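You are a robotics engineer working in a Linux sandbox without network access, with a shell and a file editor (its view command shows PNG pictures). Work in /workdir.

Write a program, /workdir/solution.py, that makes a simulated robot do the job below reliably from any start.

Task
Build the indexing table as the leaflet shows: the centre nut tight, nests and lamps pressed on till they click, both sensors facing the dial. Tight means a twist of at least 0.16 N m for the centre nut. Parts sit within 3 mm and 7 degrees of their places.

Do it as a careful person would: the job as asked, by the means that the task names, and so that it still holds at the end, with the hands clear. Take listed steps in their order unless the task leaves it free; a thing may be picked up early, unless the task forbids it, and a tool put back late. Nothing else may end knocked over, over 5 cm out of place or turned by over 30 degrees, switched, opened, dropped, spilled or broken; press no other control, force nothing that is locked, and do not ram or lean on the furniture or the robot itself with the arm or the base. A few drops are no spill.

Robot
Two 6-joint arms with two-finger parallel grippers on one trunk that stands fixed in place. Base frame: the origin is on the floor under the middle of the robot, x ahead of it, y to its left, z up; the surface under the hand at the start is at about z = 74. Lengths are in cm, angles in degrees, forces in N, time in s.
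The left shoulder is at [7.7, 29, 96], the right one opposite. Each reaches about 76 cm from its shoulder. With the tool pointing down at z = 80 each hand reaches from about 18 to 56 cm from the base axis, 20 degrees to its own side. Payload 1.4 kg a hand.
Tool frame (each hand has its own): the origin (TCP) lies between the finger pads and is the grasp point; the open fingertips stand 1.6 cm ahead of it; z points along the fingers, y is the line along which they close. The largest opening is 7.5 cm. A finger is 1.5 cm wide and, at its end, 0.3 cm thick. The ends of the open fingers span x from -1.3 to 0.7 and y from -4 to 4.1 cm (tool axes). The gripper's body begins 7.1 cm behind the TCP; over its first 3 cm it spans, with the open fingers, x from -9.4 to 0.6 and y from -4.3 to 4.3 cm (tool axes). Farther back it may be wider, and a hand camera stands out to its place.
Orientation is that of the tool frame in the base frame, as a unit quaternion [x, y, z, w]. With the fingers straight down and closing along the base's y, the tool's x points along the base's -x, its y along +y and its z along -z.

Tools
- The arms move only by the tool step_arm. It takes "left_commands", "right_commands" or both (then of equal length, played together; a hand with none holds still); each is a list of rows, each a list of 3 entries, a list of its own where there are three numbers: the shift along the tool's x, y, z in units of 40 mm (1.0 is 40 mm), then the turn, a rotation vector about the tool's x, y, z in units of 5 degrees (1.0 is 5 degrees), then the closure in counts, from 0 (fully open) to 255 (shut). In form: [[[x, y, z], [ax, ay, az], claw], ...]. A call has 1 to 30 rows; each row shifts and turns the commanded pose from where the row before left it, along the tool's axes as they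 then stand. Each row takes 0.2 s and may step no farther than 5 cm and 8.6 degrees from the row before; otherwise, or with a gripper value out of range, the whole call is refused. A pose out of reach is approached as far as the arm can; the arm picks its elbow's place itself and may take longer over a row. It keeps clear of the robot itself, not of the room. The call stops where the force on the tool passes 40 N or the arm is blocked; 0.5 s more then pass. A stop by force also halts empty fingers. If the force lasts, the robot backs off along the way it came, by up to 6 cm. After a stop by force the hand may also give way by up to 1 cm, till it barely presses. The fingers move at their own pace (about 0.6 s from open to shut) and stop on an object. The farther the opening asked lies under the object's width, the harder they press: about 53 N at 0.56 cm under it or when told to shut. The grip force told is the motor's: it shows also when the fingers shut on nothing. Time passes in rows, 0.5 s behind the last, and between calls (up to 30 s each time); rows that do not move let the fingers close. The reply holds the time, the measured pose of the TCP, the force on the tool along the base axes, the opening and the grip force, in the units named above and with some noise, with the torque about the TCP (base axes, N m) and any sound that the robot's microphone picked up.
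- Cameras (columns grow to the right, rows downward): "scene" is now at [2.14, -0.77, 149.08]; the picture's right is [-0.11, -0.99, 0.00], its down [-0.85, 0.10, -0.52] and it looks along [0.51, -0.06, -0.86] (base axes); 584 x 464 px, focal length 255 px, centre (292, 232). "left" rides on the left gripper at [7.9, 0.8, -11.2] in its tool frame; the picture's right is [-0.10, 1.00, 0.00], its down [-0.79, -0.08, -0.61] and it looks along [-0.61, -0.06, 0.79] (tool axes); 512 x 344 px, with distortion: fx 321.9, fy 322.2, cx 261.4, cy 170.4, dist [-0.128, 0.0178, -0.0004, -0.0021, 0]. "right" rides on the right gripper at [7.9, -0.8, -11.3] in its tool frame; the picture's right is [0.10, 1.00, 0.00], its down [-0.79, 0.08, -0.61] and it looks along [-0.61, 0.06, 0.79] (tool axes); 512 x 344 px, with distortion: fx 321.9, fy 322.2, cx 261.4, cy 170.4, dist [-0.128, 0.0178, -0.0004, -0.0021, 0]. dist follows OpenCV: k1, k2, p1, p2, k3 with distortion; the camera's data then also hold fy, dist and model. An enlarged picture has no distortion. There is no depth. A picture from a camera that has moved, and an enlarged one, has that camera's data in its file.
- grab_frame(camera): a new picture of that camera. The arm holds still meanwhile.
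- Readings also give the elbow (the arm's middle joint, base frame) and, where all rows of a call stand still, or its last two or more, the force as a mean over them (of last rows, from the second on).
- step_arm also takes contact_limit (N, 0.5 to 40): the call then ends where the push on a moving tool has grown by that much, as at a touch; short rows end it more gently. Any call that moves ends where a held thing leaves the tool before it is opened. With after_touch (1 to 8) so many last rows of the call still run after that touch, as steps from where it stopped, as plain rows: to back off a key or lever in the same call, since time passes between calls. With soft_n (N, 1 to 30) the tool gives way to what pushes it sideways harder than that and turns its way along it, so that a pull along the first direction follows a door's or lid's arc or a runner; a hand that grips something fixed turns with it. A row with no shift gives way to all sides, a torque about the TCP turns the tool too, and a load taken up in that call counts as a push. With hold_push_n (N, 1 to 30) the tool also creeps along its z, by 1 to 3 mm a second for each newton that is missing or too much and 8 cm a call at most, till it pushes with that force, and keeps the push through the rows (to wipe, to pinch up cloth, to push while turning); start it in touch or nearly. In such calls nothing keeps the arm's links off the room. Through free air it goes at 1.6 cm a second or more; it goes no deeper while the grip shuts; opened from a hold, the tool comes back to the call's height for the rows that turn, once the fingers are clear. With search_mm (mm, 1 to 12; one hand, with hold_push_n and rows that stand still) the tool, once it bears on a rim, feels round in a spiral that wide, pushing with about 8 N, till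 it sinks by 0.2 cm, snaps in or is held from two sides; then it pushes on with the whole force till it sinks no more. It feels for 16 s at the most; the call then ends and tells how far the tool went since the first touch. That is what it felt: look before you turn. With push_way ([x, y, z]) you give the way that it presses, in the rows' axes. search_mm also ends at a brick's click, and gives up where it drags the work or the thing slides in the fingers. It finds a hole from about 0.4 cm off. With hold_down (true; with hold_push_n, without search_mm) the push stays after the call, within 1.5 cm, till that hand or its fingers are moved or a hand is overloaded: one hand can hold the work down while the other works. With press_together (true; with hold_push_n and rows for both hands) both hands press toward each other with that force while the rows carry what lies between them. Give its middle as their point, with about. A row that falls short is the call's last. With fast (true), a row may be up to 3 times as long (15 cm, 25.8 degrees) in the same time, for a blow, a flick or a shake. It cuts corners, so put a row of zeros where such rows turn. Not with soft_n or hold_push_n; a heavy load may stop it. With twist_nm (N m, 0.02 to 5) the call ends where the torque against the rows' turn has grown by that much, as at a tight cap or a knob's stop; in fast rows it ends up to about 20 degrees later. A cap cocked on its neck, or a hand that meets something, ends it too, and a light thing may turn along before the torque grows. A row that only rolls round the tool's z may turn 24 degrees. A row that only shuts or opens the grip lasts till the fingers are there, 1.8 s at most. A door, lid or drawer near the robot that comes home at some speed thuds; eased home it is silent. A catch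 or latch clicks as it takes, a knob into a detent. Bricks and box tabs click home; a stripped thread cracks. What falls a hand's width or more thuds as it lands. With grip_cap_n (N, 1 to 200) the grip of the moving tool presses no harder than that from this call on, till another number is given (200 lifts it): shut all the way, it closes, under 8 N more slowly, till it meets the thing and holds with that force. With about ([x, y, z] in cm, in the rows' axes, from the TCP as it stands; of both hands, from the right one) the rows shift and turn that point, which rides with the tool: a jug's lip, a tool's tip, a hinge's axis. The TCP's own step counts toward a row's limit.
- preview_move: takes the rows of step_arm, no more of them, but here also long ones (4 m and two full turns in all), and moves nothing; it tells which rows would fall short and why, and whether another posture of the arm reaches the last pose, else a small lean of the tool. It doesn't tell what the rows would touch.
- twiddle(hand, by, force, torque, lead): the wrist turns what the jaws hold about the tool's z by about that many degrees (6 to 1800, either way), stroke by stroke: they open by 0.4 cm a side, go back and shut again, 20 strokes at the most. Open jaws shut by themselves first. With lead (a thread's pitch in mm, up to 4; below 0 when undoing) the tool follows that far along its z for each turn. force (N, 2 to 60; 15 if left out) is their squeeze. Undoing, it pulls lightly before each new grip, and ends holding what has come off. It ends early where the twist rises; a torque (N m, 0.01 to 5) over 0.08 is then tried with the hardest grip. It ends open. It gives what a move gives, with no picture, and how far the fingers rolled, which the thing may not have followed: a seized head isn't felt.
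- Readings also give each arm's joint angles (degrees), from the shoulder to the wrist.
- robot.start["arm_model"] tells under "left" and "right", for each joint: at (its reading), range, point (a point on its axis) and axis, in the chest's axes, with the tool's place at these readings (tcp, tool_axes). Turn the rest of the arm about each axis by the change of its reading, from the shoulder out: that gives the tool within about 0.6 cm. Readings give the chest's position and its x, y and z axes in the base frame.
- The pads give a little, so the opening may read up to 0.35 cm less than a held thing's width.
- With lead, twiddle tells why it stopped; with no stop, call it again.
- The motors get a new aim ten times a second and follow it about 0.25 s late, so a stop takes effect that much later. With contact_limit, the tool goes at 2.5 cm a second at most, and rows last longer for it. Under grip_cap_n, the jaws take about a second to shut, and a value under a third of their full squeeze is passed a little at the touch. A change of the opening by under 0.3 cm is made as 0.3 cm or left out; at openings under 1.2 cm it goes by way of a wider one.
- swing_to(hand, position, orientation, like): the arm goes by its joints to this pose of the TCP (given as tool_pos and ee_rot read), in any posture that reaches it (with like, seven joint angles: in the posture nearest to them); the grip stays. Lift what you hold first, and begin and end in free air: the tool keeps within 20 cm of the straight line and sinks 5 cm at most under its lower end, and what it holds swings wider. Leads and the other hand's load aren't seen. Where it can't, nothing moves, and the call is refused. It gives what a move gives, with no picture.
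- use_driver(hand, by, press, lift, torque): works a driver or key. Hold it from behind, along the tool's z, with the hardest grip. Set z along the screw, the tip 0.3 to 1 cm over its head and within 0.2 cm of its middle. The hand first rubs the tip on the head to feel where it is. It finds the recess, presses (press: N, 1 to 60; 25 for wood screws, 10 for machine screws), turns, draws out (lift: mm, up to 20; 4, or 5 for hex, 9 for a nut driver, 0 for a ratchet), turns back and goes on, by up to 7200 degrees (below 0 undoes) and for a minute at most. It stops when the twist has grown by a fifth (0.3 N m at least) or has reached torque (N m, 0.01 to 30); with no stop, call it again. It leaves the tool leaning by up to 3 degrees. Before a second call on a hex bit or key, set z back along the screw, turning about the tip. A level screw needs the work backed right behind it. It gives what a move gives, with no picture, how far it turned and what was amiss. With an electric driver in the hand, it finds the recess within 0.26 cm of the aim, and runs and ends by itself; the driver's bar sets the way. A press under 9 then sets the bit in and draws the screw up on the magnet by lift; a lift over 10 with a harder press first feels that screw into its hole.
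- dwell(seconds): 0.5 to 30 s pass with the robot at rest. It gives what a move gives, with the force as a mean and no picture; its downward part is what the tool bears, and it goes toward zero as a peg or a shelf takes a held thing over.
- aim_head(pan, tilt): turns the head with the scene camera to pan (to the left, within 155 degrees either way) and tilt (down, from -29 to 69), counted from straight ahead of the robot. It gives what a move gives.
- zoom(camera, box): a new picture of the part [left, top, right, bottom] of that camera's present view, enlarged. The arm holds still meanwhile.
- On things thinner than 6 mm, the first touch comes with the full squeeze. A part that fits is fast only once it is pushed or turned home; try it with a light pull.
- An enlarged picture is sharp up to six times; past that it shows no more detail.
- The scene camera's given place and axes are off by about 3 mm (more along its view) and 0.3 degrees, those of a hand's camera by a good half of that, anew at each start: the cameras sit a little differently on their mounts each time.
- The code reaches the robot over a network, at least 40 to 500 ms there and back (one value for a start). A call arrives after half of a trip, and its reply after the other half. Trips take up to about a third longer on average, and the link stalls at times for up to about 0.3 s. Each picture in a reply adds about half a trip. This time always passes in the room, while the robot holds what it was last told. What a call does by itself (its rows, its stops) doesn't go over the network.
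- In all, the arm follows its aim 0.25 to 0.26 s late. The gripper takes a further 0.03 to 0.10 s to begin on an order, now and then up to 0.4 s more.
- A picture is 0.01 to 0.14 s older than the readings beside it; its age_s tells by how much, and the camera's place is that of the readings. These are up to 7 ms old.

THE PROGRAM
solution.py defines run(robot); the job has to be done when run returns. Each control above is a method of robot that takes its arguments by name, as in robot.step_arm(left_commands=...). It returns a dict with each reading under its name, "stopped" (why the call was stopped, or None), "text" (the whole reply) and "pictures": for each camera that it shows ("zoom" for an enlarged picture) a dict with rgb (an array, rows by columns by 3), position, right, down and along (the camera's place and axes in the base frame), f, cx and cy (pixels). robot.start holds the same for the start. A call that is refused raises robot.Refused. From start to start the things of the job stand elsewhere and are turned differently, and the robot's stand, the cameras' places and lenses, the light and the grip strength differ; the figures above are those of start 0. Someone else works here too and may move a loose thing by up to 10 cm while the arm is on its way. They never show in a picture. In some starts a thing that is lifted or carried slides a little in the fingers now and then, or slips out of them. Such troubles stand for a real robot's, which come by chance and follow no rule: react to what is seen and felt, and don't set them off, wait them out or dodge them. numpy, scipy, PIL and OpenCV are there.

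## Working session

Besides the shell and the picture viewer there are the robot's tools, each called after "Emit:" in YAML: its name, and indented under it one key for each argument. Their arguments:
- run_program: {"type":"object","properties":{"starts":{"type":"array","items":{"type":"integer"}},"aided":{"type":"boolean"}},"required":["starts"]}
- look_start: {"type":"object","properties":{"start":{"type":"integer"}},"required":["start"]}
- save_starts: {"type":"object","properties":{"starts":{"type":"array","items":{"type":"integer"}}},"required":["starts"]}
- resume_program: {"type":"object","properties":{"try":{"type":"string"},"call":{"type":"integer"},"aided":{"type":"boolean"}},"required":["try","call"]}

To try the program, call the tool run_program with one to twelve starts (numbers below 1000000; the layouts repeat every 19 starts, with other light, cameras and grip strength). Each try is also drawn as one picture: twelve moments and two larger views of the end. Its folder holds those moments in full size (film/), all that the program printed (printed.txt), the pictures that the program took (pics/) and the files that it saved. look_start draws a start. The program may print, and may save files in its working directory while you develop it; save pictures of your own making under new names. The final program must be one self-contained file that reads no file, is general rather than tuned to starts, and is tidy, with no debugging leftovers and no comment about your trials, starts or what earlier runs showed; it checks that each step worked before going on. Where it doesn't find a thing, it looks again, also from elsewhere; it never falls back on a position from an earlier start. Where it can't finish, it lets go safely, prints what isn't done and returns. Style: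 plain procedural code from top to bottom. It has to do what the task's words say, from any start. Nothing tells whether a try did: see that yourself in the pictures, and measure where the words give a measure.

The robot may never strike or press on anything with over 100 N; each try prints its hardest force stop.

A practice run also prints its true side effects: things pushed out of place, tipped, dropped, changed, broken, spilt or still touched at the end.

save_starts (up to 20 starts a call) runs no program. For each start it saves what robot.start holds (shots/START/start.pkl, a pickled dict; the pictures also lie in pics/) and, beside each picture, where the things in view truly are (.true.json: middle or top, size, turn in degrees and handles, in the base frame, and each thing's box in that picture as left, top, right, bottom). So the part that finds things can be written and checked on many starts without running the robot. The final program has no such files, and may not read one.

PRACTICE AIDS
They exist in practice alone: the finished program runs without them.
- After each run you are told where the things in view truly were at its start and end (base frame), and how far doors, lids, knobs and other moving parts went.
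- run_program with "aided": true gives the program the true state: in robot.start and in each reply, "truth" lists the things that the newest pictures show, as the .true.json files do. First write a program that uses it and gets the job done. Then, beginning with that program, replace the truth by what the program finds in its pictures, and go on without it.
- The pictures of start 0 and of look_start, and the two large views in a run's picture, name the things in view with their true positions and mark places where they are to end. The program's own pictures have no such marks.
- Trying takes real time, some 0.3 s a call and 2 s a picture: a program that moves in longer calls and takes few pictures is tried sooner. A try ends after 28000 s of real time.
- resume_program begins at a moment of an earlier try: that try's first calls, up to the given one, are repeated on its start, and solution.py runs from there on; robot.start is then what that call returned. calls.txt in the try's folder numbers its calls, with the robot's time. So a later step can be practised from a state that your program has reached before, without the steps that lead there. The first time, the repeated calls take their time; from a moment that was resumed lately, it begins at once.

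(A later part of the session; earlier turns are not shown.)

View /workdir/v/a.png

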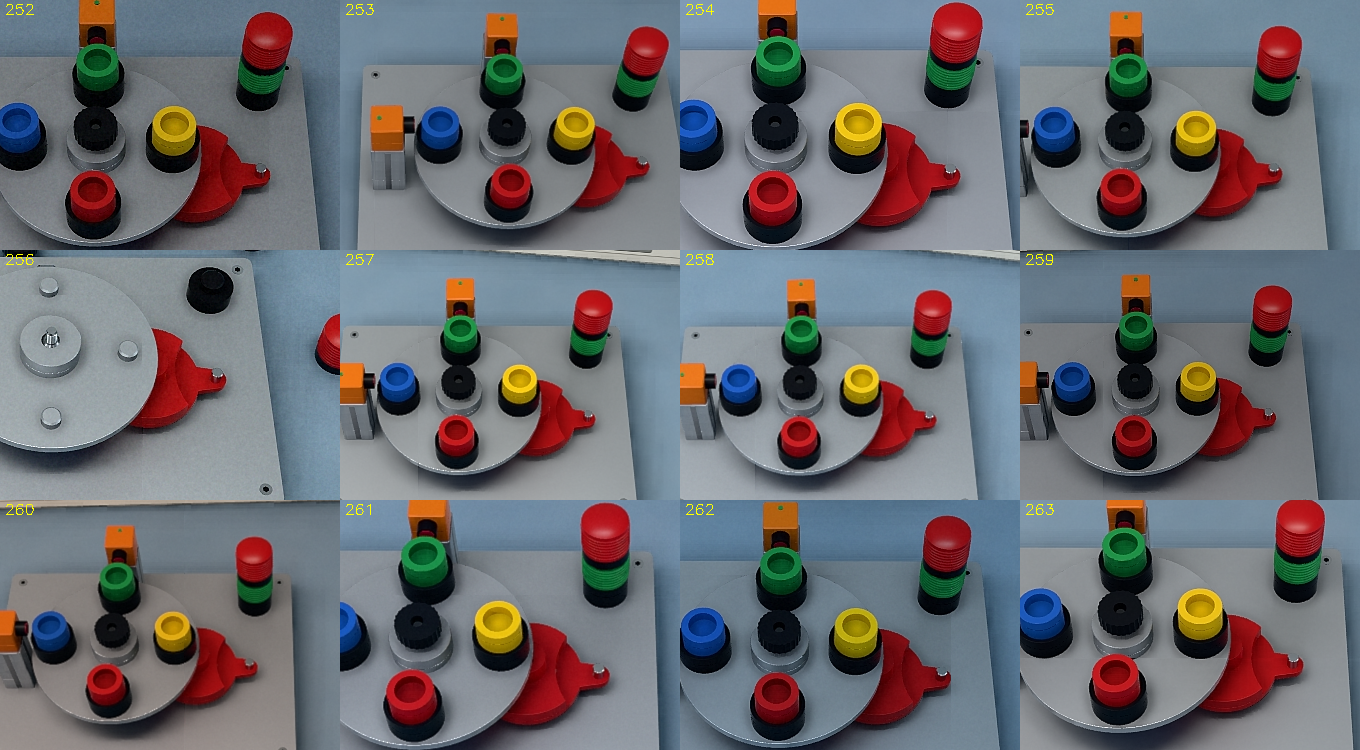

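```bash
cd /workdir; cat src/5_arms.py
```

```text
# ---------------------------------------------------------------- the arms

SIDES = {"left": 1, "right": -1}
UPPER_ARM = 26.4
FOREARM = np.array([-6, 0, 24.5])
WRIST = 7.4
HAND = np.array([4.4, 0, 16.63])
FULL_STRETCH = 51.1    # from the shoulder to the wrist; beyond it the arm is too straight to be steered
JOINT_RANGE = np.array([[-145, -88, 2, -88, -88, -118], [145, 118, 175, 88, 88, 118]])
STIFFNESS = np.radians([80, 80, 80, 10, 10, 10])            # N m for each degree that a joint is off its aim
FRICTION = np.array([0.18, 0.7, 0.4, 0.33, 0.27, 0.25])    # how far a moving joint trails its aim
BACKLASH = np.array([0.14, 0, 0, 0, 0.05, 0.05])
SHAKE = np.r_[np.linspace(2.0, 0.45, 12) * (-1) ** np.arange(1, 13), 0]    # in units of friction
OPENING = 7.5
LIGHT_GRIP, FIRM_GRIP = 25, 200
PAD = np.array([0.07, 0, 1.1])     # the middle of the fingertips' pads in the tool frame

# An arm's errors: six joint offsets, a shift of the shoulder, three sags, six of the camera's mount.
USUAL_ERRORS = np.r_[np.zeros(9), 0.2, 0.25, 0.05, np.zeros(6)]
ERROR_SPREAD = np.r_[0.6, 0.6, 0.6, 3, 3, 4, 1, 1, 0.5, [0.12] * 3, [0.12] * 3, [0.17] * 3]


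def shoulder(hand):
    return np.array([6, 30 * SIDES[hand], 96.0])


def forward(hand, joints):
    """The tool's pose at these joint angles; a list of them gives a stack of poses."""
    swing, lift, elbow, pitch, yaw, roll = np.asarray(joints, float).T
    wrist = rot("y", lift + elbow + pitch)
    R = wrist @ rot("x", yaw) @ rot("z", roll)
    place = [2, 0, 0] + rot("y", lift)[..., 2] * UPPER_ARM + rot("y", lift + elbow) @ FOREARM
    return frame(shoulder(hand), rot("z", swing)) @ frame(place + wrist[..., 2] * WRIST + R @ HAND, R)


def inverse(hand, T):
    """The joint angles for a pose or a stack of poses, and how far the arm has to stretch."""
    x, y, z = (T[..., :3, 3] - T[..., :3, :3] @ HAND - shoulder(hand)).T
    swing = np.degrees(np.arctan2(y, x))
    R = rot("z", -swing) @ T[..., :3, :3]
    pitch = np.arctan2(R[..., 0, 2], R[..., 2, 2]) % (2 * np.pi)
    out, up = np.hypot(x, y) - 2 - WRIST * np.sin(pitch), z - WRIST * np.cos(pitch)
    stretch, fore = np.hypot(out, up), norm(FOREARM)
    span = np.clip(stretch, 5, FULL_STRETCH)
    bend = np.arccos((span ** 2 - UPPER_ARM ** 2 - fore ** 2) / (2 * UPPER_ARM * fore))
    lift = np.arctan2(out, up) - np.arctan2(fore * np.sin(bend), UPPER_ARM + fore * np.cos(bend))
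    elbow = bend + np.arctan2(-FOREARM[0], FOREARM[2])
    rest = [lift, elbow, pitch - lift - elbow, -np.arcsin(R[..., 1, 2]), np.arctan2(R[..., 1, 0], R[..., 1, 1])]
    return np.stack([swing, *np.degrees(rest)], -1), stretch


def tool_turn(yaw, tilt):
    """Fingers down and closing level, leaning by tilt toward the bearing yaw."""
    return rot("z", yaw) @ rot("y", -np.asarray(tilt, float)) @ np.diag([-1.0, 1, -1])


def joint_errors(errors, joints):
    """What the true joint angles have beyond the motors': offsets, and sag under the arm's weight."""
    angles = np.radians(np.cumsum(joints[..., 1:4], -1) + [0, -13.8, 0])
    levers = np.cumsum((np.sin(angles) * [2.6, 2.5, 1.5])[..., ::-1], -1)[..., ::-1] - [4, 2.5, 0.4]
    extra = np.zeros(joints.shape)
    extra[..., 1:4] = levers * errors[9:12]
    return errors[:6] + extra


def true_pose(arm, joints, errors):
    return frame(errors[6:9]) @ forward(arm.hand, joints + joint_errors(errors, joints))


def tool_pose(arm):
    return true_pose(arm, arm.motors + arm.slack, arm.errors)


def camera_pose(arm):
    return tool_pose(arm) @ nudged(arm.mount, arm.errors[12:])


def read_pose(hand, reply):
    return frame(reply[hand + "_tool_pos"], Rotation.from_quat(reply[hand + "_ee_rot"]).as_matrix())


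def read_joints(hand, reply):
    """The motors' angles, refined by the finer reading of the tool's pose."""
    told = np.delete(reply[hand + "_joint angles"], 2) - [0, 0, 0, 0, 90, 0]
    joints = told * np.where([1, 0, 0, 0, 1, 1], -SIDES[hand], 1)
    pose, *others = forward(hand, joints + np.vstack([np.zeros(6), 0.1 * np.eye(6)]))
    weights = np.repeat([3, 1], 3)
    slopes = np.array([weights * step_to(pose, other) / 0.1 for other in others])
    miss = weights * step_to(pose, read_pose(hand, reply))
    return joints + np.linalg.solve(slopes @ slopes.T + np.eye(6), slopes @ miss)


def new_arm(hand, start):
    motors, gap = read_joints(hand, start), start[hand + "_finger_gap"]
    mount = inv(read_pose(hand, start)) @ as_view(start["pictures"][hand])["pose"]
    return SimpleNamespace(hand=hand, motors=motors, aim=motors, slack=np.zeros(6), droop=np.zeros(6),
                           mount=mount, body=np.r_[filling(BODY, 1.6), filling(camera_housing(mount), 0.8)],
                           errors=USUAL_ERRORS, sightings=[], gap=gap, asked_gap=gap, gain=1.0, load=None, hold=None)


def take_readings(job, reply):
    for arm in job.arms.values():
        motors = read_joints(arm.hand, reply)
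        arm.slack = np.clip(arm.slack - (motors - arm.motors), -BACKLASH, BACKLASH)
        arm.motors, arm.gap = motors, reply[arm.hand + "_finger_gap"]
        if arm.load is not None:
            heard = str(reply.get("heard"))
            arm.load.clicked = "snap" in heard or (arm.load.clicked and "pop" not in heard)
    return reply


def bearing(arm, joints, push=0.0):
    """How far aims must lie off these joint angles to carry the load and press it down by so many newtons."""
    weight, point = (0, PAD) if arm.load is None else (KINDS[arm.load.kind].weight, arm.hold[:3, 3])
    here, *others = [forward(arm.hand, joints + turn)[..., 2, :] @ np.r_[point, 1]
                     for turn in np.vstack([np.zeros(6), 0.01 * np.eye(6)])]
    levers = (np.stack(others, -1) - here[..., None]) / 100 / np.radians(0.01)
    return arm.droop + (weight - push) * levers / STIFFNESS


def stay(job, arm, joints=None):
    """Tells an arm to be where it is, or at joint angles near by, so that its aim is known."""
    joints = arm.motors if joints is None else joints
    aim = joints + bearing(arm, joints)
    pose, arm.aim = forward(arm.hand, aim), arm.motors
    with suppress(job.robot.Refused):
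        take_readings(job, job.robot.swing_to(hand=arm.hand, position=pose[:3, 3].tolist(),
                                              orientation=Rotation.from_matrix(pose[:3, :3]).as_quat().tolist()))
        arm.aim = aim


def play(job, arm, aims, **options):
    """Plays rows through these joint angles, until they end or are stopped."""
    closure, rows = int(round(255 * (1 - arm.asked_gap / OPENING))), []
    for aim in aims:
        step = step_to(*forward(arm.hand, [arm.aim, aim]))
        count = int(max(norm(step[:3]) / 4.6, norm(step[3:]) / 8)) + 1
        poses = forward(arm.hand, np.linspace(arm.aim, aim, count + 1))
        rows += [[(step[:3] / 4).tolist(), (step[3:] / 5).tolist(), closure] for step in map(step_to, poses, poses[1:])]
        arm.aim = aim
    for first in range(0, len(rows), 30):
        reply = take_readings(job, job.robot.step_arm(**{arm.hand + "_commands": rows[first:first + 30]}, **options))
        if not reply["stopped"] and "out of reach" in reply["text"]:
            reply = dict(reply, stopped="out of reach")
        if reply["stopped"]:
            slipped = "left the tool" in reply["stopped"]
            if slipped:
                arm.load = None
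            stay(job, arm)
            require(not slipped, "it slipped out of the fingers")
            break
    return reply


def paced(arm, aims, pace):
    """Aims along the same way, at most pace apart, with a soft start and end."""
    aims = np.vstack([arm.aim, aims])
    poses = forward(arm.hand, aims)
    steps = np.array(list(map(step_to, poses, poses[1:])))
    effort = np.r_[0, np.cumsum(np.maximum(norm(steps[:, :3]) / pace, norm(steps[:, 3:]) / 7.5) + 1e-6)]
    count = int(np.ceil(effort[-1])) + 1
    speed = np.minimum(np.minimum(np.arange(count), np.arange(count)[::-1]) + 1, 2.0)
    marks = np.cumsum(speed) / speed.sum() * effort[-1]
    return np.array([np.interp(marks, effort, angles) for angles in aims.T]).T


def wanted_angles(arm, poses):
    """Where the motors would have to stand for these poses of the true tool, and the arm's stretch."""
    joints, stretch = inverse(arm.hand, frame(-arm.errors[6:9]) @ np.array(poses))
    return joints - joint_errors(arm.errors, joints), stretch


def motor_angles(arm, poses):
    return np.clip(wanted_angles(arm, poses)[0], *(JOINT_RANGE + [[1], [-1]]))


def leading(arm, poses, push=0.0, share=1.0):
    """Aims that lead the true tool through poses, ahead of each joint by a share of its friction."""
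    goals = motor_angles(arm, poses)
    reached, way, aims = arm.motors + arm.slack, np.zeros(6), []
    for goal in goals:
        moving = np.abs(goal - reached) > 0.05
        reached, way = np.where(moving, goal, reached), np.where(moving, np.sign(goal - reached), way)
        aims.append(reached + way * (share * FRICTION + BACKLASH))
    return aims + bearing(arm, goals, push)


def follow(job, arm, poses, pace=4.0):
    require(not play(job, arm, paced(arm, leading(arm, poses), pace))["stopped"], "the arm met something")


def line(start, end):
    """Poses on the straight way to end, about a centimetre apart."""
    step = step_to(start, end)
    count = int(max(norm(step[:3]), norm(step[3:]) / 4)) + 1
    return [nudged(start, step * share) for share in np.arange(1, count + 1) / count]


def move(job, arm, goal, pace=2.0):
    follow(job, arm, line(tool_pose(arm), goal), pace)


def settle(job, arm, goal, learning=0.0):
    """Moves to a near pose, where a fading shake frees the joints of their friction and play.

    In free air, a share of what the joints then rest off their goal is learnt as their droop.
    """
    stay(job, arm)
    joints = motor_angles(arm, goal)
    shake = SHAKE[:, None] * (FRICTION + BACKLASH) * [1, 1, 1, -1, 1, 1]
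    going = paced(arm, leading(arm, line(tool_pose(arm), goal)), 1.5)
    play(job, arm, np.r_[going, joints + bearing(arm, joints) + shake])
    arm.slack = np.zeros(6)
    arm.droop = arm.droop + learning * np.clip(joints - arm.motors, -0.7, 0.7)


def creep(job, arm, goal):
    """Moves to a near pose without passing it, making up bit by bit for what the joints trail."""
    stay(job, arm)
    joints = motor_angles(arm, goal)
    play(job, arm, paced(arm, leading(arm, line(tool_pose(arm), goal), share=0.5), 1.0))
    for _ in range(6):
        miss = joints - arm.motors - arm.slack
        if norm(tool_pose(arm)[:3, 3] - true_pose(arm, joints, arm.errors)[:3, 3]) < 0.12:
            break
        way, lag = np.sign(miss), arm.aim - bearing(arm, joints) - arm.motors
        lead = way * np.clip(way * lag, 0.5 * FRICTION, 2.2 * FRICTION)
        play(job, arm, [np.where(np.abs(miss) > 0.04, arm.aim - lag + lead + miss, arm.aim)] * 2)


def lower(job, arm, goal, push):
    """A short, slow move that ends pressing down by so many newtons."""
    joints = motor_angles(arm, goal)
    lead = np.clip((joints - arm.motors) / 0.15, -1, 1) * (FRICTION + BACKLASH)
    going = np.linspace(arm.motors, joints, 6)[1:] + lead + bearing(arm, joints)
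    play(job, arm, np.r_[going, np.linspace(going[-1], joints + bearing(arm, joints, push), 4)[1:]])


def set_gap(job, arm, gap, **options):
    arm.asked_gap = min(gap, OPENING)
    play(job, arm, [arm.aim], **options)


# ---------------------------------------------------------------- the gripper and its camera

def hull(corners):
    corners = np.array(corners, float)
    planes = np.unique(ConvexHull(corners).equations.round(6), axis=0)
    return dict(corners=corners, planes=planes, pose=np.eye(4), colour=None)


def box(xs, ys, zs):
    return hull([(x, y, z) for x in xs for y in ys for z in zs])


def finger(side):
    """A finger whose inner face lies at y = 0."""
    sections = [(1.62, -0.45, 0.4, 0.3), (1.42, -0.75, 0.58, 0.35), (-1, -3.1, 0.65, 0.9), (-3.7, -5.8, 0.7, 1.9),
                (-5.3, -7.4, 0.7, 2.5)]
    return hull([(x, side * y, z) for z, back, front, thick in sections for x in (back, front) for y in (0, thick)])


def camera_housing(mount):
    """A cube behind the camera, and its stalk."""
    cube = dict(box((-1.05, 1.05), (-1.05, 1.05), (-2.1, 0)), pose=mount)
    ends = np.array([[0, 0, mount[2, 3] - 0.8], apply(mount, (0, 0, -1))])
    return [cube, hull([end + (0, y, z) for end in ends for y in (-0.6, 0.6) for z in (-0.6, 0.6)])]


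def filling(solids, spacing):
    """Points spread through convex solids."""
    points = []
    for solid in solids:
        corners = corners_of([solid])
        shares = np.linspace(0, 1, int(norm(np.ptp(corners, axis=0)) / spacing) + 2)[:, None, None, None]
        points.append((corners[:, None] * (1 - shares) + corners[None] * shares).reshape(-1, 3))
    points = np.vstack(points)
    return points[np.unique(np.round(points / spacing), axis=0, return_index=True)[1]]


FINGERS = {side: finger(side) for side in (1, -1)}
BODY = [box((-9.4, 0.7), (-5.5, 5.5), (-7.1, -5.3)), box((-9.4, 0.7), (-4.5, 4.5), (-21, -7.1))]
FINGER_POINTS = filling([FINGERS[1]], 0.6)
SIGHT_LINE = np.vstack([np.linspace((7.9, 0, -11.2), (1.2, y, -0.5), 14) for y in (-1, 0, 1)])


def fingers_at(gap):
    return [dict(FINGERS[side], pose=flat(y=side * gap / 2)) for side in (1, -1)]


def finger_points(gap):
    points = FINGER_POINTS + [0, gap / 2, 0]
    return np.r_[points, points * [1, -1, 1]]


def in_the_way(arm):
    """The solids of a hand that hide things from its camera: the fingers, their carriage and what they hold."""
    solids = fingers_at(arm.gap) + BODY[:1]
    if arm.load is not None:
        solids += placed(KINDS[arm.load.kind].model, arm.hold)
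    return placed(solids, tool_pose(arm))


def hand_view(job, arm, middle=None, radius=None):
    """A picture of the hand's camera: all of it, or enlarged round a ball."""
    wide = job.wide[arm.hand]
    size = np.array(wide["rgb"].shape[1::-1], float)
    centre, half = size / 2, size / 2
    if middle is not None:
        view = dict(wide, pose=camera_pose(arm))
        half = half * np.clip(radius * wide["f"] / norm(middle - view["pose"][:3, 3]) / half[1], 0.25, 1)
        centre = np.clip(project(view, middle), half, size - half)
    picture = job.robot.zoom(camera=arm.hand, box=np.r_[centre - half, centre + half].tolist())["pictures"]["zoom"]
    return dict(as_view(picture, arm.gain), pose=camera_pose(arm))


def note_sighting(arm, found):
    """Keeps a fit of the base plate for the arm's calibration."""
    scatter = np.linalg.inv(found["info"] + 1e-3 * np.eye(6)) + np.diag(np.repeat([0.04, 0.08], 3) ** 2)
    arm.sightings.append((arm.motors + arm.slack, inv(camera_pose(arm)) @ found["pose"],
                          np.linalg.inv(np.linalg.cholesky(scatter))))


def calibrate(job, arm):
    """Fits the arm's errors to all its sightings of the base plate."""
    joints, seen, weights = map(np.array, zip(*arm.sightings))

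    def residuals(errors):
        miss = inv(job.base) @ true_pose(arm, joints, errors) @ nudged(arm.mount, errors[12:]) @ seen
        steps = np.c_[miss[:, :3, 3], np.degrees(Rotation.from_matrix(miss[:, :3, :3]).as_rotvec())]
        return np.r_[(weights @ steps[..., None]).ravel(), (errors - USUAL_ERRORS) / ERROR_SPREAD]

    arm.errors = least_squares(residuals, arm.errors, loss="soft_l1", f_scale=2, x_scale=ERROR_SPREAD).x
```

```bash
cd /workdir; cat src/8_moves.py
```

```text
# ---------------------------------------------------------------- looking round

def find_fixtures(job):
    """Finds the base plate, the leaflet and the bench; the plate also shows how the head camera is off."""
    for pan in (0, 20, -20):
        take_readings(job, job.robot.aim_head(pan=pan, tilt=58))
        wide, close = bench_pictures(job)
        found = find_base(close)
        if found["share"] > 0.3:
            break
    require(found["share"] > 0.3, "the base plate is not in sight")
    job.base = flat(*found["pose"][:2, 3], PLATE_Z, yaw_of(found["pose"]))
    wide["pose"] = job.head = job.base @ inv(found["pose"]) @ close["pose"]
    job.leaflet = find_leaflet(wide, job.base)["pose"]
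    job.bench = find_bench(wide, job.base)


def survey(job):
    """Sees with the head camera which parts are still where they were, and gives its finds of the others."""
    view = dict(bench_pictures(job)[1], pose=job.head)
    for step in reversed(done_steps(job)):
        if step.rise < 2 and not step.fasten and all(other.on != step.name for other in done_steps(job)):
            found = fit(view, KINDS[step.kind].model, step.part.pose, (0.15, 0.15, 0.05, 0.5, 0.5, 3),
                        fixed_solids(job, step.part))
            log('  still', step.name, found["share"], found["count"])
            if found["count"] > 40 and found["share"] < 0.66:
                step.part.pose, step.part = None, None
    for part in loose_parts(job):
        if in_sight(job, view, part):
            find = locate_at(view, part.kind, part.pose, fixed_solids(job, part), part.astray)
            part.pose = find.pose if find.score > 0.35 else None
    log('  missing', [p.kind for p in missing_parts(job)] if len(missing_parts(job)) < 9 else 'many'); sought = missing_parts(job)
    finds = find_parts(job, view)
    log('SURVEY', [(p.kind, None if p.pose is None else p.pose[:3, 3], p.astray) for p in sought if len(sought) < 9 or p.pose is None or p.astray]); keep_survey(job, view)
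    return finds


def look_from(job, arm, point, turn, tilt, distance):
    """A picture of a point from a hand that is turned aside so far and tilted at least so much."""
    x, y, _ = point - shoulder(arm.hand)
    R = tool_turn(np.degrees(np.arctan2(y, x)) + turn, tilt + np.arange(0, 30, 5))
    poses = frame(point - R @ (distance * np.array([-0.42, 0, 0.9]) + arm.mount[:3, 3]), R)
    poses[:, 2, 3] = np.maximum(poses[:, 2, 3], PLATE_Z + 13)
    travel(job, arm, poses[(strain(arm, poses) + 0.1 * np.arange(len(poses))).argmin()])
    return hand_view(job, arm)


def calibrate_on_base(job, arm):
    """Looks at the base plate from several sides and fits the arm's errors."""
    for side in ((0, 0, 32), (-55, 5, 29), (-20, 25, 27), (20, 0, 25), (55, 15, 27)):
        view = look_from(job, arm, apply(job.base, (1.5, -2, 0)), *side)
        if not arm.sightings:
            on_plate = silhouette(view, BASE[:1], job.base) > 0
            arm.gain = arm.gain * 146 / np.median(view["rgb"][on_plate], 0)
            view = hand_view(job, arm)
        blockers = in_the_way(arm) + solids_of(job.parts)
        guesses = [job.base @ flat(yaw=yaw) for yaw in range(-8, 9, 2)]
        pose, _ = search(view, BASE, guesses, 4, blockers, pixels_per_cm=4)
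        found = fit(view, BASE, pose, (2, 2, 2, 5, 5, 5), blockers, (14, 10, 7, 5, 3, 2))
        if found["share"] > 0.45:
            note_sighting(arm, found)
            calibrate(job, arm)
    log('CAL', arm.hand, len(arm.sightings), arm.errors)
    require(len(arm.sightings) >= 3, "the hand's camera doesn't see the base plate")


def search_by_hand(job, arm):
    """Looks for missing parts behind the table, on it and beside it, from where the head can't look."""
    side, arm.asked_gap = SIDES[arm.hand], OPENING
    for x, y, turn in ((17, 2 * side, -35), (0, 0, -20), (-5, 0, 45), (10, 35 * side, 0)):
        if missing_parts(job):
            view = look_from(job, arm, apply(job.base, (x, y, 0)), turn * side, -5, 30)
            find_parts(job, view, in_the_way(arm))
            log('  by hand', arm.hand, x, y, [p.kind for p in missing_parts(job)]); keep_survey(job, view)


def look_round(job):
    """Finds the parts. Where the next one shows nowhere clearly, the best hint of it is to be looked at."""
    if job.base is None:
        find_fixtures(job)
    hints = survey(job)
    for arm in job.arms.values():
        if len(arm.sightings) < 3:
            calibrate_on_base(job, arm)
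        search_by_hand(job, arm)
        park(job, arm)
    step = next_step(job)
    if step and not loose_parts(job, step.kind):
        accept(job, [find for find in hints if find.kind == step.kind], 0.1)
        log('HINT', [(p.pose[:3, 3], lean_of(p.pose)) for p in loose_parts(job, step.kind)])


def close_view(job, arm, kind, pose, spare):
    middle, size = extent(KINDS[kind].model)
    return hand_view(job, arm, apply(pose, middle), size + spare)


def right_way_round(view, name, pose, blockers):
    """Of a part's pose and those that look alike, the one that the picture bears out best."""
    kind = KINDS[name]
    if not len(kind.alike) or (name == "post" and lean_of(pose) < 40):
        return pose
    poses, scores = [pose, *(pose @ other for other in kind.alike)], []
    for guess in poses:
        found = fit(view, kind.model, guess, (0.15, 0.15, 0.15, 1, 1, 1), blockers, (6, 3))
        marks = fit(view, kind.marks, found["pose"], (0.05, 0.05, 0.05, 0.1, 0.1, 0.1), blockers, (3, 2))
        scores.append(found["share"] + search(view, kind.model, [found["pose"]], 0.08, blockers, 14)[1]
                      + (marks["share"] - 0.5 if marks["count"] else 0))
    log('  alike', scores[0], np.sort(scores)[::-1][:3])
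    return poses[np.argmax(scores)] if max(scores) > scores[0] + (0.15 if kind.marks else 0.05) else pose


def seen_near(view, name, given, radius, blockers, may_lean):
    """The pose that a close view gives to a part within radius of a given one, and a score."""
    kind, pose = KINDS[name], given
    spread = (0.6, 0.6, 0.5, *[6 if may_lean else 0.3] * 2, 5 if kind.turn else 0.01)
    for slide, yaws, pixels_per_cm in ((radius, range(-42, 43, 6), 8), (0.25, range(-12, 13, 3), 14)):
        pivot = middle_of(name, pose)
        guesses = [pivot @ flat(yaw=yaw) @ inv(pivot) @ pose for yaw in (yaws if kind.turn or may_lean else [0])]
        best, score = search(view, kind.model, guesses, slide, blockers, pixels_per_cm, level=False)
        fits = [fit(view, kind.model, start, spread, blockers, (12, 8, 5, 3)) for start in (pose, best)]
        found = fits[0] if fits[0]["share"] > fits[1]["share"] + 0.1 else fits[1]
        pose = found["pose"] @ flat(yaw=0 if kind.turn else -step_to(given, found["pose"])[5])
    return pose, score + found["share"]


def look_at(job, arm, part, given, first=False):
    """Where the hand's camera sees a resting part. A first look also sees which way round it lies."""
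    model, radius = KINDS[part.kind].model, 1.8 if first else 0.6
    view = close_view(job, arm, part.kind, given, radius)
    blockers = in_the_way(arm) + scenery(job, part)
    if len(visible_edges(view, model, given, blockers)[0]) < 25:
        return given
    pose, score = seen_near(view, part.kind, given, radius, blockers, (first and part.astray) or lean_of(given) > 8)
    if first and part.astray:
        guesses = ways_to_rest(part.kind, middle_of(part.kind, given)[:3, 3])
        for guess, _ in ranked(view, model, guesses, radius, blockers, level=False)[:3]:
            other = seen_near(view, part.kind, guess, 0.6, blockers, True)
            log('  anyhow', score, other[1], lean_of(pose), lean_of(other[0]))
            pose, score = other if other[1] > score + 0.15 else (pose, score)
    log('  look', part.kind, score, step_to(part.pose, pose))
    if score < 1.05 or count_near(part.kind, pose, [step.part for step in done_steps(job)], 1.5):
        part.pose = None
    require(part.pose is not None, "it isn't where it was")
    return right_way_round(view, part.kind, pose, blockers) if first else pose


def note_pose(part, pose):
    part.astray = part.astray or lean_of(pose) > 20
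    part.pose = pose if part.astray else flat(*pose[:2, 3], BENCH_Z, yaw_of(pose))


# ---------------------------------------------------------------- taking parts

def held_pose(arm):
    return tool_pose(arm) @ arm.hold


def holding_at(arm, place, height=0.0):
    """The tool's pose that has the held part so high over a place."""
    return raised(place, height) @ inv(arm.hold)


def squeezed(kind, hold):
    """The pose in the tool that the flat jaws give to a part: between them, and square to them."""
    across, middle = hold[1, :3], flat(z=KINDS[kind].height / 2)
    square = across * (np.abs(across) == np.abs(across).max() if KINDS[kind].flats else [1, 1, 0])
    hold = hold @ middle @ frame(R=Rotation.align_vectors([across], [square])[0].as_matrix())
    return flat(y=-hold[1, 3]) @ hold @ inv(middle)


def close_on(job, arm, part, pose, grip, force):
    """Brings the open jaws round a resting part, by sight, and shuts them on it; gives its pose."""
    width = KINDS[part.kind].width
    for _ in range(3):
        creep(job, arm, pose @ grip)
        pose = look_at(job, arm, part, pose)
        miss = apply(tool_pose(arm), PAD) - apply(pose @ grip, PAD)
        log('  grip miss', miss)
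        if (norm(miss[:2]) < 0.3 and abs(miss[2]) < 0.2) or miss[2] > 1.2:
            break
    require(norm(miss) < 0.7, "the jaws don't get round it")
    set_gap(job, arm, 0, grip_cap_n=force)
    log('  gap', arm.gap)
    require(0.7 * width < arm.gap < width + 0.6, "the jaws missed it")
    arm.load, arm.hold = part, squeezed(part.kind, inv(tool_pose(arm)) @ pose)
    part.pose, part.astray = None, True
    return pose


def pick_up(job, arm, part, grip):
    """Looks at a part from above and grips it, unless it lies so that another grip has to be chosen."""
    kind, planned = KINDS[part.kind], part.pose
    above = apply(planned, kind.corners)[:, 2].max() + 2.6 - apply(planned @ grip, PAD)[2]
    arm.asked_gap = kind.width * (np.abs(grip[:3, 1]).sum() if kind.flats else 1) + JAW_PLAY
    travel(job, arm, raised(planned @ grip, max(HOVER, above)))
    stay(job, arm)
    pose = look_at(job, arm, part, planned, first=True)
    note_pose(part, pose)
    change = step_to(planned, part.pose)
    if norm(change[:3]) > 1.2 or norm(change[3:]) > 10 or np.isinf(strain(arm, [part.pose @ grip])[0]):
        log('  REPLAN', change)
        return
    move(job, arm, raised(pose @ grip, 1.5))
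    pose = look_at(job, arm, part, pose)
    short = norm(apply(grip, PAD)[:2])
    if short > 0.1 and not kind.flats and not part.astray:
        grip = deepened(job, arm, part, planned, pose, grip)
    creep(job, arm, raised(pose @ grip, 1.0))
    close_on(job, arm, part, pose, grip, LIGHT_GRIP if short > 0.5 else FIRM_GRIP)


def check_hold(job, arm):
    """Sees that the part is still in the fingers, and measures it anew where it has slid."""
    kind, guess = KINDS[arm.load.kind], held_pose(arm)
    if arm.gap < 0.6 * kind.width:
        arm.load = None
    require(arm.load is not None, "it slipped out of the fingers")
    view = close_view(job, arm, arm.load.kind, guess, 0.8)
    blockers = placed(fingers_at(arm.gap), tool_pose(arm)) + scenery(job)
    pivot = middle_of(arm.load.kind, guess) @ flat(yaw=yaw_of(tool_pose(arm) @ flat(yaw=90)) - 90)
    spin = 3 if kind.turn and not kind.flats else 0.1
    firm = fit_about(view, kind.model, guess, pivot, (0.05, 0.05, 0.05, 0.2, 0.5, spin), blockers)
    best, best_score, starts = firm["pose"], firm["share"] + 0.1, [guess]
    if firm["share"] < 0.7:
        guesses = [raised(pivot, -drop) @ frame(R=rot("y", lean) @ rot("z", yaw)) @ inv(pivot) @ guess
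                   for drop in (0, 0.4, 0.8, 1.2) for lean in (0, -8, 8, -16, 16)
                   for yaw in ((0, -6, 6, -12, 12) if spin > 1 else (0,))]
        starts += [tool_pose(arm) @ squeezed(arm.load.kind, inv(tool_pose(arm)) @ start)
                   for start, _ in ranked(view, kind.model, guesses, 0.4, blockers, 12, level=False)[:5]]
    for start in starts:
        slid = fit_about(view, kind.model, start, pivot, (0.5, 0.1, 0.5, 0.3, 5, spin), blockers, (10, 6, 4, 3))
        shown = min(1, slid["count"] / max(firm["count"], 1))
        score = slid["share"] * shown ** 0.5 - 0.006 * norm(step_to(guess, slid["pose"])[3:])
        if score > best_score:
            best, best_score = slid["pose"], score
    log('  hold', firm["share"], firm["count"], step_to(pivot, best @ inv(guess) @ pivot), best_score, 'SLID' if best is not firm["pose"] else '')
    arm.hold = inv(tool_pose(arm)) @ best


def open_jaws(job, arm):
    """Takes the strain off a part that stands, and opens the jaws round it."""
    part = arm.load
    part.pose, arm.load = held_pose(arm), None
    play(job, arm, paced(arm, [arm.motors + arm.droop], 1.0))
    set_gap(job, arm, KINDS[part.kind].width + JAW_PLAY)


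def let_go(job, arm):
    open_jaws(job, arm)
    move(job, arm, raised(tool_pose(arm), HOVER))


# ---------------------------------------------------------------- putting parts on

# Where to aim at each try: off by so much in x and y, and turned by so much.
TRIES = [(0, 0, 0), (0, 0, 0), (0, 0, 0), (0.14, 0, 1.5), (-0.07, 0.12, -1.5), (-0.07, -0.12, 0),
         (-0.22, 0, 3), (0.11, -0.19, -3), (0.11, 0.19, 0), (0, 0, 0), (0.3, 0, -5), (0, 0.3, 5),
         (-0.3, 0, 0), (0, -0.3, 0)]


def see_seat(job, arm, step):
    """A step's seat as this arm sees it now: by the base plate first, then by what it sits on."""
    view, shift = hand_view(job, arm), np.eye(4)
    built = placed(BASE, job.base) + solids_of(other.part for other in done_steps(job))
    found = fit_about(view, built, np.eye(4), job.base, (0.2, 0.2, 0.2, 0.3, 0.3, 0.3), in_the_way(arm))
    found["pose"] = found["pose"] @ job.base
    if found["share"] > 0.4:
        before = camera_pose(arm)
        note_sighting(arm, found)
        calibrate(job, arm)
        view["pose"] = camera_pose(arm)
        shift = view["pose"] @ inv(before) @ found["pose"] @ inv(job.base)
    carrier = job.steps.get(step.on)
    while carrier and carrier.on and not KINDS[carrier.kind].turn:
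        carrier = job.steps[carrier.on]
    if carrier is None or not KINDS[carrier.kind].turn:
        return shift @ seat_of(job, step)
    riders = [other.part for other in done_steps(job) if rides_on(job, other, carrier)]
    found = fit_about(view, solids_of(riders), shift, shift @ carrier.part.pose, (0.06, 0.06, 0.04, 0.15, 0.15, 2),
                      in_the_way(arm) + placed(scenery(job, *riders), shift))
    log('  carrier', carrier.name, found["step"], found["share"], found["count"], 'yaw', carrier.yaw + found["step"][5])
    if found["share"] < 0.4:
        return shift @ seat_of(job, step)
    seat = found["pose"] @ seat_of(job, step)
    carrier.yaw = np.clip(carrier.yaw + found["step"][5], -6, 6)
    restack(job)
    return seat


def height_over(arm, place):
    return held_pose(arm)[2, 3] - place[2, 3]


def sink(job, arm, place, top, bottom):
    """Lowers the held part past the height top, bit by bit while it goes; tells how high it stops."""
    goal = top - 0.6
    while True:
        lower(job, arm, holding_at(arm, place, goal), 3.5)
        height = height_over(arm, place)
        log('  sink', goal, step_to(place, held_pose(arm)))
        if goal <= bottom or height > goal + 0.3:
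            return height
        goal = max(height - 1.0, bottom)


def wiggle(job, arm, place, height):
    """Turns a part that has caught on its shaft to and fro, under a light push."""
    yaws = (1.5, 3, 4.5, 1.5, -1.5, -3, -4.5, -2, 1, 0)
    play(job, arm, leading(arm, [holding_at(arm, place @ flat(yaw=yaw), height - 0.3) for yaw in yaws], 3.5))


def holds_fast(job, arm):
    """Tries with a light pull whether the held part is fastened."""
    pose = held_pose(arm)
    lower(job, arm, holding_at(arm, pose, 0.4), -5)
    lifted = height_over(arm, pose)
    lower(job, arm, holding_at(arm, pose), 1)
    log('  pull', lifted)
    return lifted < 0.75


def click_home(job, arm):
    """Presses harder and harder until the part clicks, and eases off again; tells whether it did."""
    joints = arm.motors
    for push in (18, 23, 28, 33, 38):
        if not arm.load.clicked:
            play(job, arm, paced(arm, [joints + bearing(arm, joints, push)], 0.6))
            log('  press', push, arm.load.clicked, job.robot.last[arm.hand + '_wrist_force'])
    stay(job, arm, joints)
    log('  click', arm.load.clicked, arm.hand)
    require(arm.load.clicked or not holds_fast(job, arm), "it is stuck without a click")
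    return arm.load.clicked


def feel_on(job, arm, step, turn):
    """Carries the held part to its seat and tries round about until it goes on; gives the seat as seen."""
    seat, height, entered = seat_of(job, step), step.rise, False
    travel(job, arm, holding_at(arm, seat @ turn, step.rise + 1.6))
    for count, (x, y, yaw) in enumerate(TRIES):
        if count % 3 == 0 or entered:
            hover = holding_at(arm, seat @ turn, min(step.rise, height + 1) + 1.0)
            settle(job, arm, hover, learning=0 if count else 0.3)
            check_hold(job, arm)
            seat = see_seat(job, arm, step)
        place = seat @ flat(x, y, 0, yaw) @ turn
        settle(job, arm, holding_at(arm, place, min(step.rise, height + 0.3) + 0.6))
        log('  hover', count, step_to(seat @ turn, held_pose(arm)))
        height = sink(job, arm, place, min(step.rise, height + 0.3), step.rest - 0.2)
        if step.rest + 0.3 < height < step.rise - 0.9:
            wiggle(job, arm, place, height)
            log('  wiggled', height, height_over(arm, place))
            height = sink(job, arm, place, height_over(arm, place), step.rest - 0.2)
        entered = height < step.rest + (0.1 if step.fasten == "screw" else 0.2) + 0.015 * count
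        if entered and (step.fasten != "click" or click_home(job, arm)):
            log('  HOME', step.name, count, step_to(seat @ turn, held_pose(arm)))
            return seat
    raise RuntimeError("it doesn't go on")


def stroke(job, arm, place, grip, end, drop=0.0, push=0.0, **options):
    """Takes a grip round an upright axis to the turn end; gives how far that was clockwise, and any stop."""
    def still_to_go():
        return yaw_of(inv(place @ flat(yaw=end)) @ tool_pose(arm) @ inv(grip))

    angle = still_to_go()
    poses = [place @ flat(0, 0, -share * drop, end + (1 - share) * angle) @ grip for share in np.linspace(0, 1, 40)[1:]]
    stopped = play(job, arm, paced(arm, leading(arm, poses, push), 4.0), **options)["stopped"]
    return angle - still_to_go(), stopped


def turn_nut(job, arm, seat, turns, push):
    """One stroke down the thread under a light grip, which ends where the twist rises."""
    place, drop = frame(held_pose(arm)[:3, 3], seat[:3, :3]), THREAD_PITCH * (turns[0] - turns[1]) / 360
    return stroke(job, arm, place, inv(arm.hold), turns[1], drop, push, twist_nm=0.28, grip_cap_n=LIGHT_GRIP)


def tighten(job, arm):
    """Turns the nut on in small steps; tells whether the twist shows it to be tight."""
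    start, twists = held_pose(arm), []
    for turned in range(3, 46, 3):
        reply = play(job, arm, leading(arm, [holding_at(arm, start @ flat(yaw=-turned))] * 3))
        twists.append(reply[arm.hand + "_torque"][2])
        log('  tighten', turned, reply[arm.hand + "_torque"])
        if twists[-1] > 0.45:
            return True
    return np.median(twists[-7:]) > 0.3


def screw_down(job, arm, seat, turns):
    """Runs the caught nut down its thread, gripping it anew for each stroke, and tightens it."""
    nut, grip = arm.load, inv(arm.hold)
    grip[:3, 3] -= np.r_[apply(grip, PAD)[:2], apply(grip, FINGERS[1]["corners"])[:, 2].min() - KINDS["nut"].tips[0]]
    seen, left, firm = held_pose(arm), min(height_over(arm, seat), THREAD_LENGTH), False
    for _ in range(50):
        place = frame(seen[:3, 3], seat[:3, :3])
        open_jaws(job, arm)
        stroke(job, arm, place, grip, turns[0])
        seen = close_on(job, arm, nut, place @ flat(yaw=turns[0]), grip, FIRM_GRIP if firm else LIGHT_GRIP)
        if firm and tighten(job, arm):
            return
        turned, stopped = (0, None) if firm else turn_nut(job, arm, seat, turns, 0)
        left -= THREAD_PITCH * turned / 360
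        firm = not firm and (bool(stopped) or left < 0)
        log('  stroke', turned, left, step_to(seat, seen)[:3], firm)
    raise RuntimeError("the nut doesn't get tight")


def longest_stroke(job, arm, seat):
    """The two turns of the held nut between which the hand moves most freely."""
    turns = np.arange(0, 360, 10)
    costs = turn_costs(job, arm, seat, turns, 0)
    options = [(maximum_filter1d(costs, 2 * half + 1, mode="wrap") - 0.25 * half, half) for half in range(3, 8)]
    costs, half = min(options, key=lambda option: option[0].min())
    require(np.isfinite(costs.min()), "the hand can't turn the nut")
    return turns[costs.argmin()] + 10 * half, turns[costs.argmin()] - 10 * half


def best_turn(job, arm, place, rise):
    """The turn at which the held part is best set at a place."""
    turns = turns_of(arm.load.kind)
    costs = turn_costs(job, arm, place, turns, rise)
    log('  turn cost', costs.min())
    require(np.isfinite(costs.min()), "the hand can't set it there with this grip")
    return turns[costs.argmin()]


def centre_dial(job, arm, step):
    """Turns the dial, by the last part that goes on it, to the middle of its play."""
    dial = job.steps["dial"]
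    to_come = [other.name for other in job.steps.values() if other.part is None and rides_on(job, other, dial)]
    for _ in range(3 if to_come == [step.name] else 0):
        see_seat(job, arm, step)
        turned = yaw_of(inv(job.base) @ dial.part.pose)
        log('  dial turned', turned)
        if abs(turned) < 0.7:
            return
        settle(job, arm, job.base @ flat(yaw=-turned) @ inv(job.base) @ tool_pose(arm))
        dial.yaw -= turned / 2
        restack(job)


def check_seated(job, arm, step):
    """Sees that a part that has been let go sits on its seat; else it counts as loose again."""
    part, kind, seat = step.part, KINDS[step.kind], see_seat(job, arm, step)
    blockers = in_the_way(arm) + placed(scenery(job, part), seat @ inv(seat_of(job, step)))
    spread = (0.1, 0.1, 0.3, 1, 1, 3 if kind.turn else 0.01)
    view = close_view(job, arm, step.kind, seat, 0.5)
    found = fit(view, kind.model, seat, spread, blockers, (12, 8, 5, 3, 2))
    seen = found["pose"] if step.fasten else right_way_round(view, step.kind, found["pose"], blockers)
    miss = step_to(seat, seen)
    log('  SEATED', step.name, miss, found["share"], found["count"])
    sits = found["count"] < 25 or (found["share"] > 0.6 and np.abs(miss[:3]).max() < 0.3 and norm(miss[3:]) < 6)
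    if not sits and not part.clicked:
        step.part, part.pose = None, seen
    require(step.part, "it doesn't sit right")
    step.yaw = miss[5]
    restack(job)


def put_on(job, arm, step):
    """Sets the held part on its seat, unless it is caught there already, fastens it and lets go."""
    part, seat = arm.load, seat_of(job, step)
    turns = longest_stroke(job, arm, seat) if step.fasten == "screw" else [best_turn(job, arm, seat, step.rise)]
    caught = step.fasten and norm(step_to(seat, held_pose(arm))[:3]) < 1.5 and holds_fast(job, arm)
    if not caught:
        seat = feel_on(job, arm, step, flat(yaw=turns[0]))
    if step.fasten == "screw":
        if not caught:
            turn_nut(job, arm, seat, turns, 3)
            require(holds_fast(job, arm), "the nut hasn't caught the thread")
        screw_down(job, arm, seat, turns)
    elif caught:
        settle(job, arm, holding_at(arm, flat(*held_pose(arm)[:3, 3], yaw_of(held_pose(arm)))))
        require(click_home(job, arm), "it doesn't click")
    centre_dial(job, arm, step)
    let_go(job, arm)
    step.part = part
    restack(job)
    check_seated(job, arm, step)


def put_down(job, arm, spot):
    """Sets the held part on the bench, or as near to it as the grip allows."""
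    part = arm.load
    if np.isinf(turn_costs(job, arm, spot, turns_of(part.kind), 0).min()):
        spot = raised(spot, 0.7)
    place = spot @ flat(yaw=best_turn(job, arm, spot, 0))
    travel(job, arm, holding_at(arm, place, 1.5))
    hold = arm.hold
    check_hold(job, arm)
    if np.isinf(turn_costs(job, arm, place, [0], 0)[0]):
        arm.hold = hold
    require(sink(job, arm, place, 0.6, -1.0) < 1.2, "something is in the way on the bench")
    let_go(job, arm)
    part.moves, part.astray = part.moves + 1, False
    note_pose(part, part.pose)
```

```bash
cd /workdir; cat t32.py; echo ------; cat t39.py; echo ------; cat t33.py; echo -----; cat lib.py; nproc; ls runs/044_start240 | head -40 | tr '\n' ' '; grep -n "^KINDS" -A32 src/2_shapes.py
```

```text
from lib import *
def upgrade(job):
    job.__dict__.setdefault('accepted',[]); job.__dict__.setdefault('hints',[])
    for p in job.parts: p.__dict__.setdefault('moves',0)
    for a in job.arms.values(): a.body=np.r_[filling(BODY, 1.6), filling(camera_housing(a.mount), 0.8)]
    return job
def load_ck(fn):
    d,n=pickle.load(open(fn,'rb')); return upgrade(SimpleNamespace(**d))
------
from t33 import *
import sys
def whole(job):
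    t0=time.time(); out=[]
    for _ in range(45):
        st=next_step(job)
        if not st: break
        try: pl=next_plan(job,st)
        except RuntimeError as e: out.append('FAIL %s %s'%(st.name,e)); break
        sh=GRIP_SHORTS[pl.choice[1]]
        txt=f'[{len(done_steps(job))}]{pl.part.kind[:9]}:{pl.arm.hand[0]}{GRIP_TILTS[pl.choice[1]]:.0f}h{GRIP_HEIGHTS[pl.choice[1]]}'+(f's{sh}' if sh else '')+('>' if pl.spot is not None else '')+f'({pl.cost:.1f})'+str(pl.part.pose[:2,3].round(1))
        if pl.spot is not None or pl.cost>5: out.append(txt)
        if pl.spot is not None: pl.part.pose=pl.spot; pl.part.moves+=1; pl.part.astray=lean_of(pl.spot)>40
        else: st.part=pl.part; restack(job)
    print('%.0fs'%(time.time()-t0),' | '.join(out),flush=True)
if __name__=='__main__':
    for fn in sys.argv[1:]:
        print(fn); whole(load_ck(fn))
------
from t32 import *
from t31 import load_survey
def show(pl):
    if not np.isfinite(pl.cost): return 'inf'
    return f'{pl.part.kind} {pl.arm.hand} tilt {GRIP_TILTS[pl.choice[1]]} h {GRIP_HEIGHTS[pl.choice[1]]} short {GRIP_SHORTS[pl.choice[1]]} cost {pl.cost:.1f} -> '+('seat' if pl.spot is None else f'{pl.spot[:3,3]} axis {pl.spot[:3,2]}')
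def play_out(job,n=5):
    st=next_step(job)
    for _ in range(n):
        t0=time.time()
        try: pl=next_plan(job,st)
        except RuntimeError as e: print('  FAIL',e); return
        print('  %.0fs'%(time.time()-t0),show(pl)); pl.part.moves+=1
        if pl.spot is None: return
        else: pl.part.pose=pl.spot; pl.part.astray=lean_of(pl.spot)>40
if __name__=='__main__':
    for fn in ('032_start2/ck_far_post','032_start16/ck_tall_bush','032_start35/ck_tall_bush','032_start16/ck_nest_for_red'):
        print(fn); play_out(load_ck(f'runs/{fn}.pkl'))
    for fn in ('032_start19/survey817','032_start25/survey761'):
        job,view=load_survey(f'runs/{fn}.pkl'); print(fn)
        for p in job.parts: p.moves=0
        find_parts(job,view,True); play_out(job)
-----
import glob,pickle,time,os
for f in sorted(glob.glob('/workdir/src/[1-9]_*.py')): exec(compile(open(f).read(),f,'exec'))
np.set_printoptions(precision=2,suppress=True,linewidth=170)
def draw(view,items,sc=1,blockers=()):
    im=cv2.resize(np.clip(view['rgb'][:,:,::-1],0,255).astype(np.uint8),None,fx=sc,fy=sc,interpolation=cv2.INTER_CUBIC)
    for (model,T),col in zip(items,[(0,255,255),(255,0,255),(0,255,0),(0,128,255)]*19):
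        X,u,n=visible_edges(view,model,T,blockers)
        for x,y in (u+.5)*sc-.5: cv2.circle(im,(int(x*16),int(y*16)),10,col,-1,cv2.LINE_AA,4)
    return im
def sheet(ims,cols,fn='v/a.png',sc=1):
    h=max(i.shape[0] for i in ims); w=max(i.shape[1] for i in ims); M=np.zeros((-(-len(ims)//cols)*h,cols*w,3),np.uint8)
    for k,i in enumerate(ims): r,c=divmod(k,cols); M[r*h:r*h+i.shape[0],c*w:c*w+i.shape[1]]=i
    cv2.imwrite(fn,cv2.resize(M,None,fx=sc,fy=sc,interpolation=cv2.INTER_AREA))
def log(*a): pass
2
calls.txt ck_blue_workpiece.pkl ck_centre_nut.pkl ck_crank.pkl ck_dial.pkl ck_end.pkl ck_far_post.pkl ck_far_sensor.pkl ck_green_lamp.pkl ck_green_workpiece.pkl ck_left_post.pkl ck_left_sensor.pkl ck_nest_for_blue.pkl ck_nest_for_green.pkl ck_nest_for_red.pkl ck_nest_for_yellow.pkl ck_red_lamp.pkl ck_red_workpiece.pkl ck_short_bush.pkl ck_star_wheel.pkl ck_tall_bush.pkl ck_yellow_workpiece.pkl f film film.png log.txt pics printed.txt s_end.jpg solution.py survey1033.jpg survey1033.pkl survey1033.png survey29.jpg survey29.pkl survey29.png 168:KINDS = {
169-    "dial": kind_of(dial_model(), 4.16, (1.0, 1.4), 3.0, turn=90),
170-    "crank": kind_of(crank_model(), 2.56, (1.7, 2.0), 0.6, turn=360),
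171-    "star wheel": kind_of(star_model(), 3.18, (1.2, 1.8), 0.6, turn=90),
172-    "post": kind_of(post_model(), 2.8, (4.8, 5.2), 1.0, turn=90, flats=90, alike=[upturned(6.2)], marks=post_marks()),
173-    "sensor": kind_of(sensor_model(), 2.6, (0.9, 1.8), 0.3, turn=360, flats=180, marks=sensor_marks(),
174-                      alike=flat(z=1.35) @ frame(R=Rotation.create_group("O").as_matrix()) @ flat(z=-1.35)),
175-    "green lamp": kind_of(lamp_model("green"), 3.4, (1.3, 2.5), 0.3),
176-    "red lamp": kind_of(lamp_model("red"), 3.4, (1.3, 2.6), 0.3),
177-    "nest": kind_of([cylinder(3.77, 0, 1.92, "black", lines="Tfs", bevels=(0.06, 0.05))], 3.8, (0.65, 1.2), 0.2,
178-                    alike=[upturned(1.92)], marks=[hole(1.45, 0, upturned(0), 0.05)]),
179-    "nut": kind_of(nut_model(), 3.0, (0.55, 0.95), 0.2, alike=[upturned(2.07)],
180-                   marks=[hole(size, 0, upturned(0), 0.03) for size in (0.88, 1.78)]),
181-    **{shade + " workpiece": kind_of(ring_model(3.0, 2.4, 2.0, shade, (0.09, 0.04), 0), 3.0, (1.4, 1.7), 0.2,
182-                                     alike=[upturned(2.4)], marks=[hole(2.0, 2.4)])
183-       for shade in ("blue", "green", "yellow", "red")},
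184-    "tall bush": kind_of(ring_model(2.8, 1.8, 1.35, "yellow", (0.03, 0.05), 0.06), 2.8, (0.6, 1.1), 0.3),
185-    "short bush": kind_of(ring_model(2.8, 1.2, 1.3, "white", (0.03, 0.03), 0.06), 2.8, (0.35, 0.6), 0.1),
186-}
```

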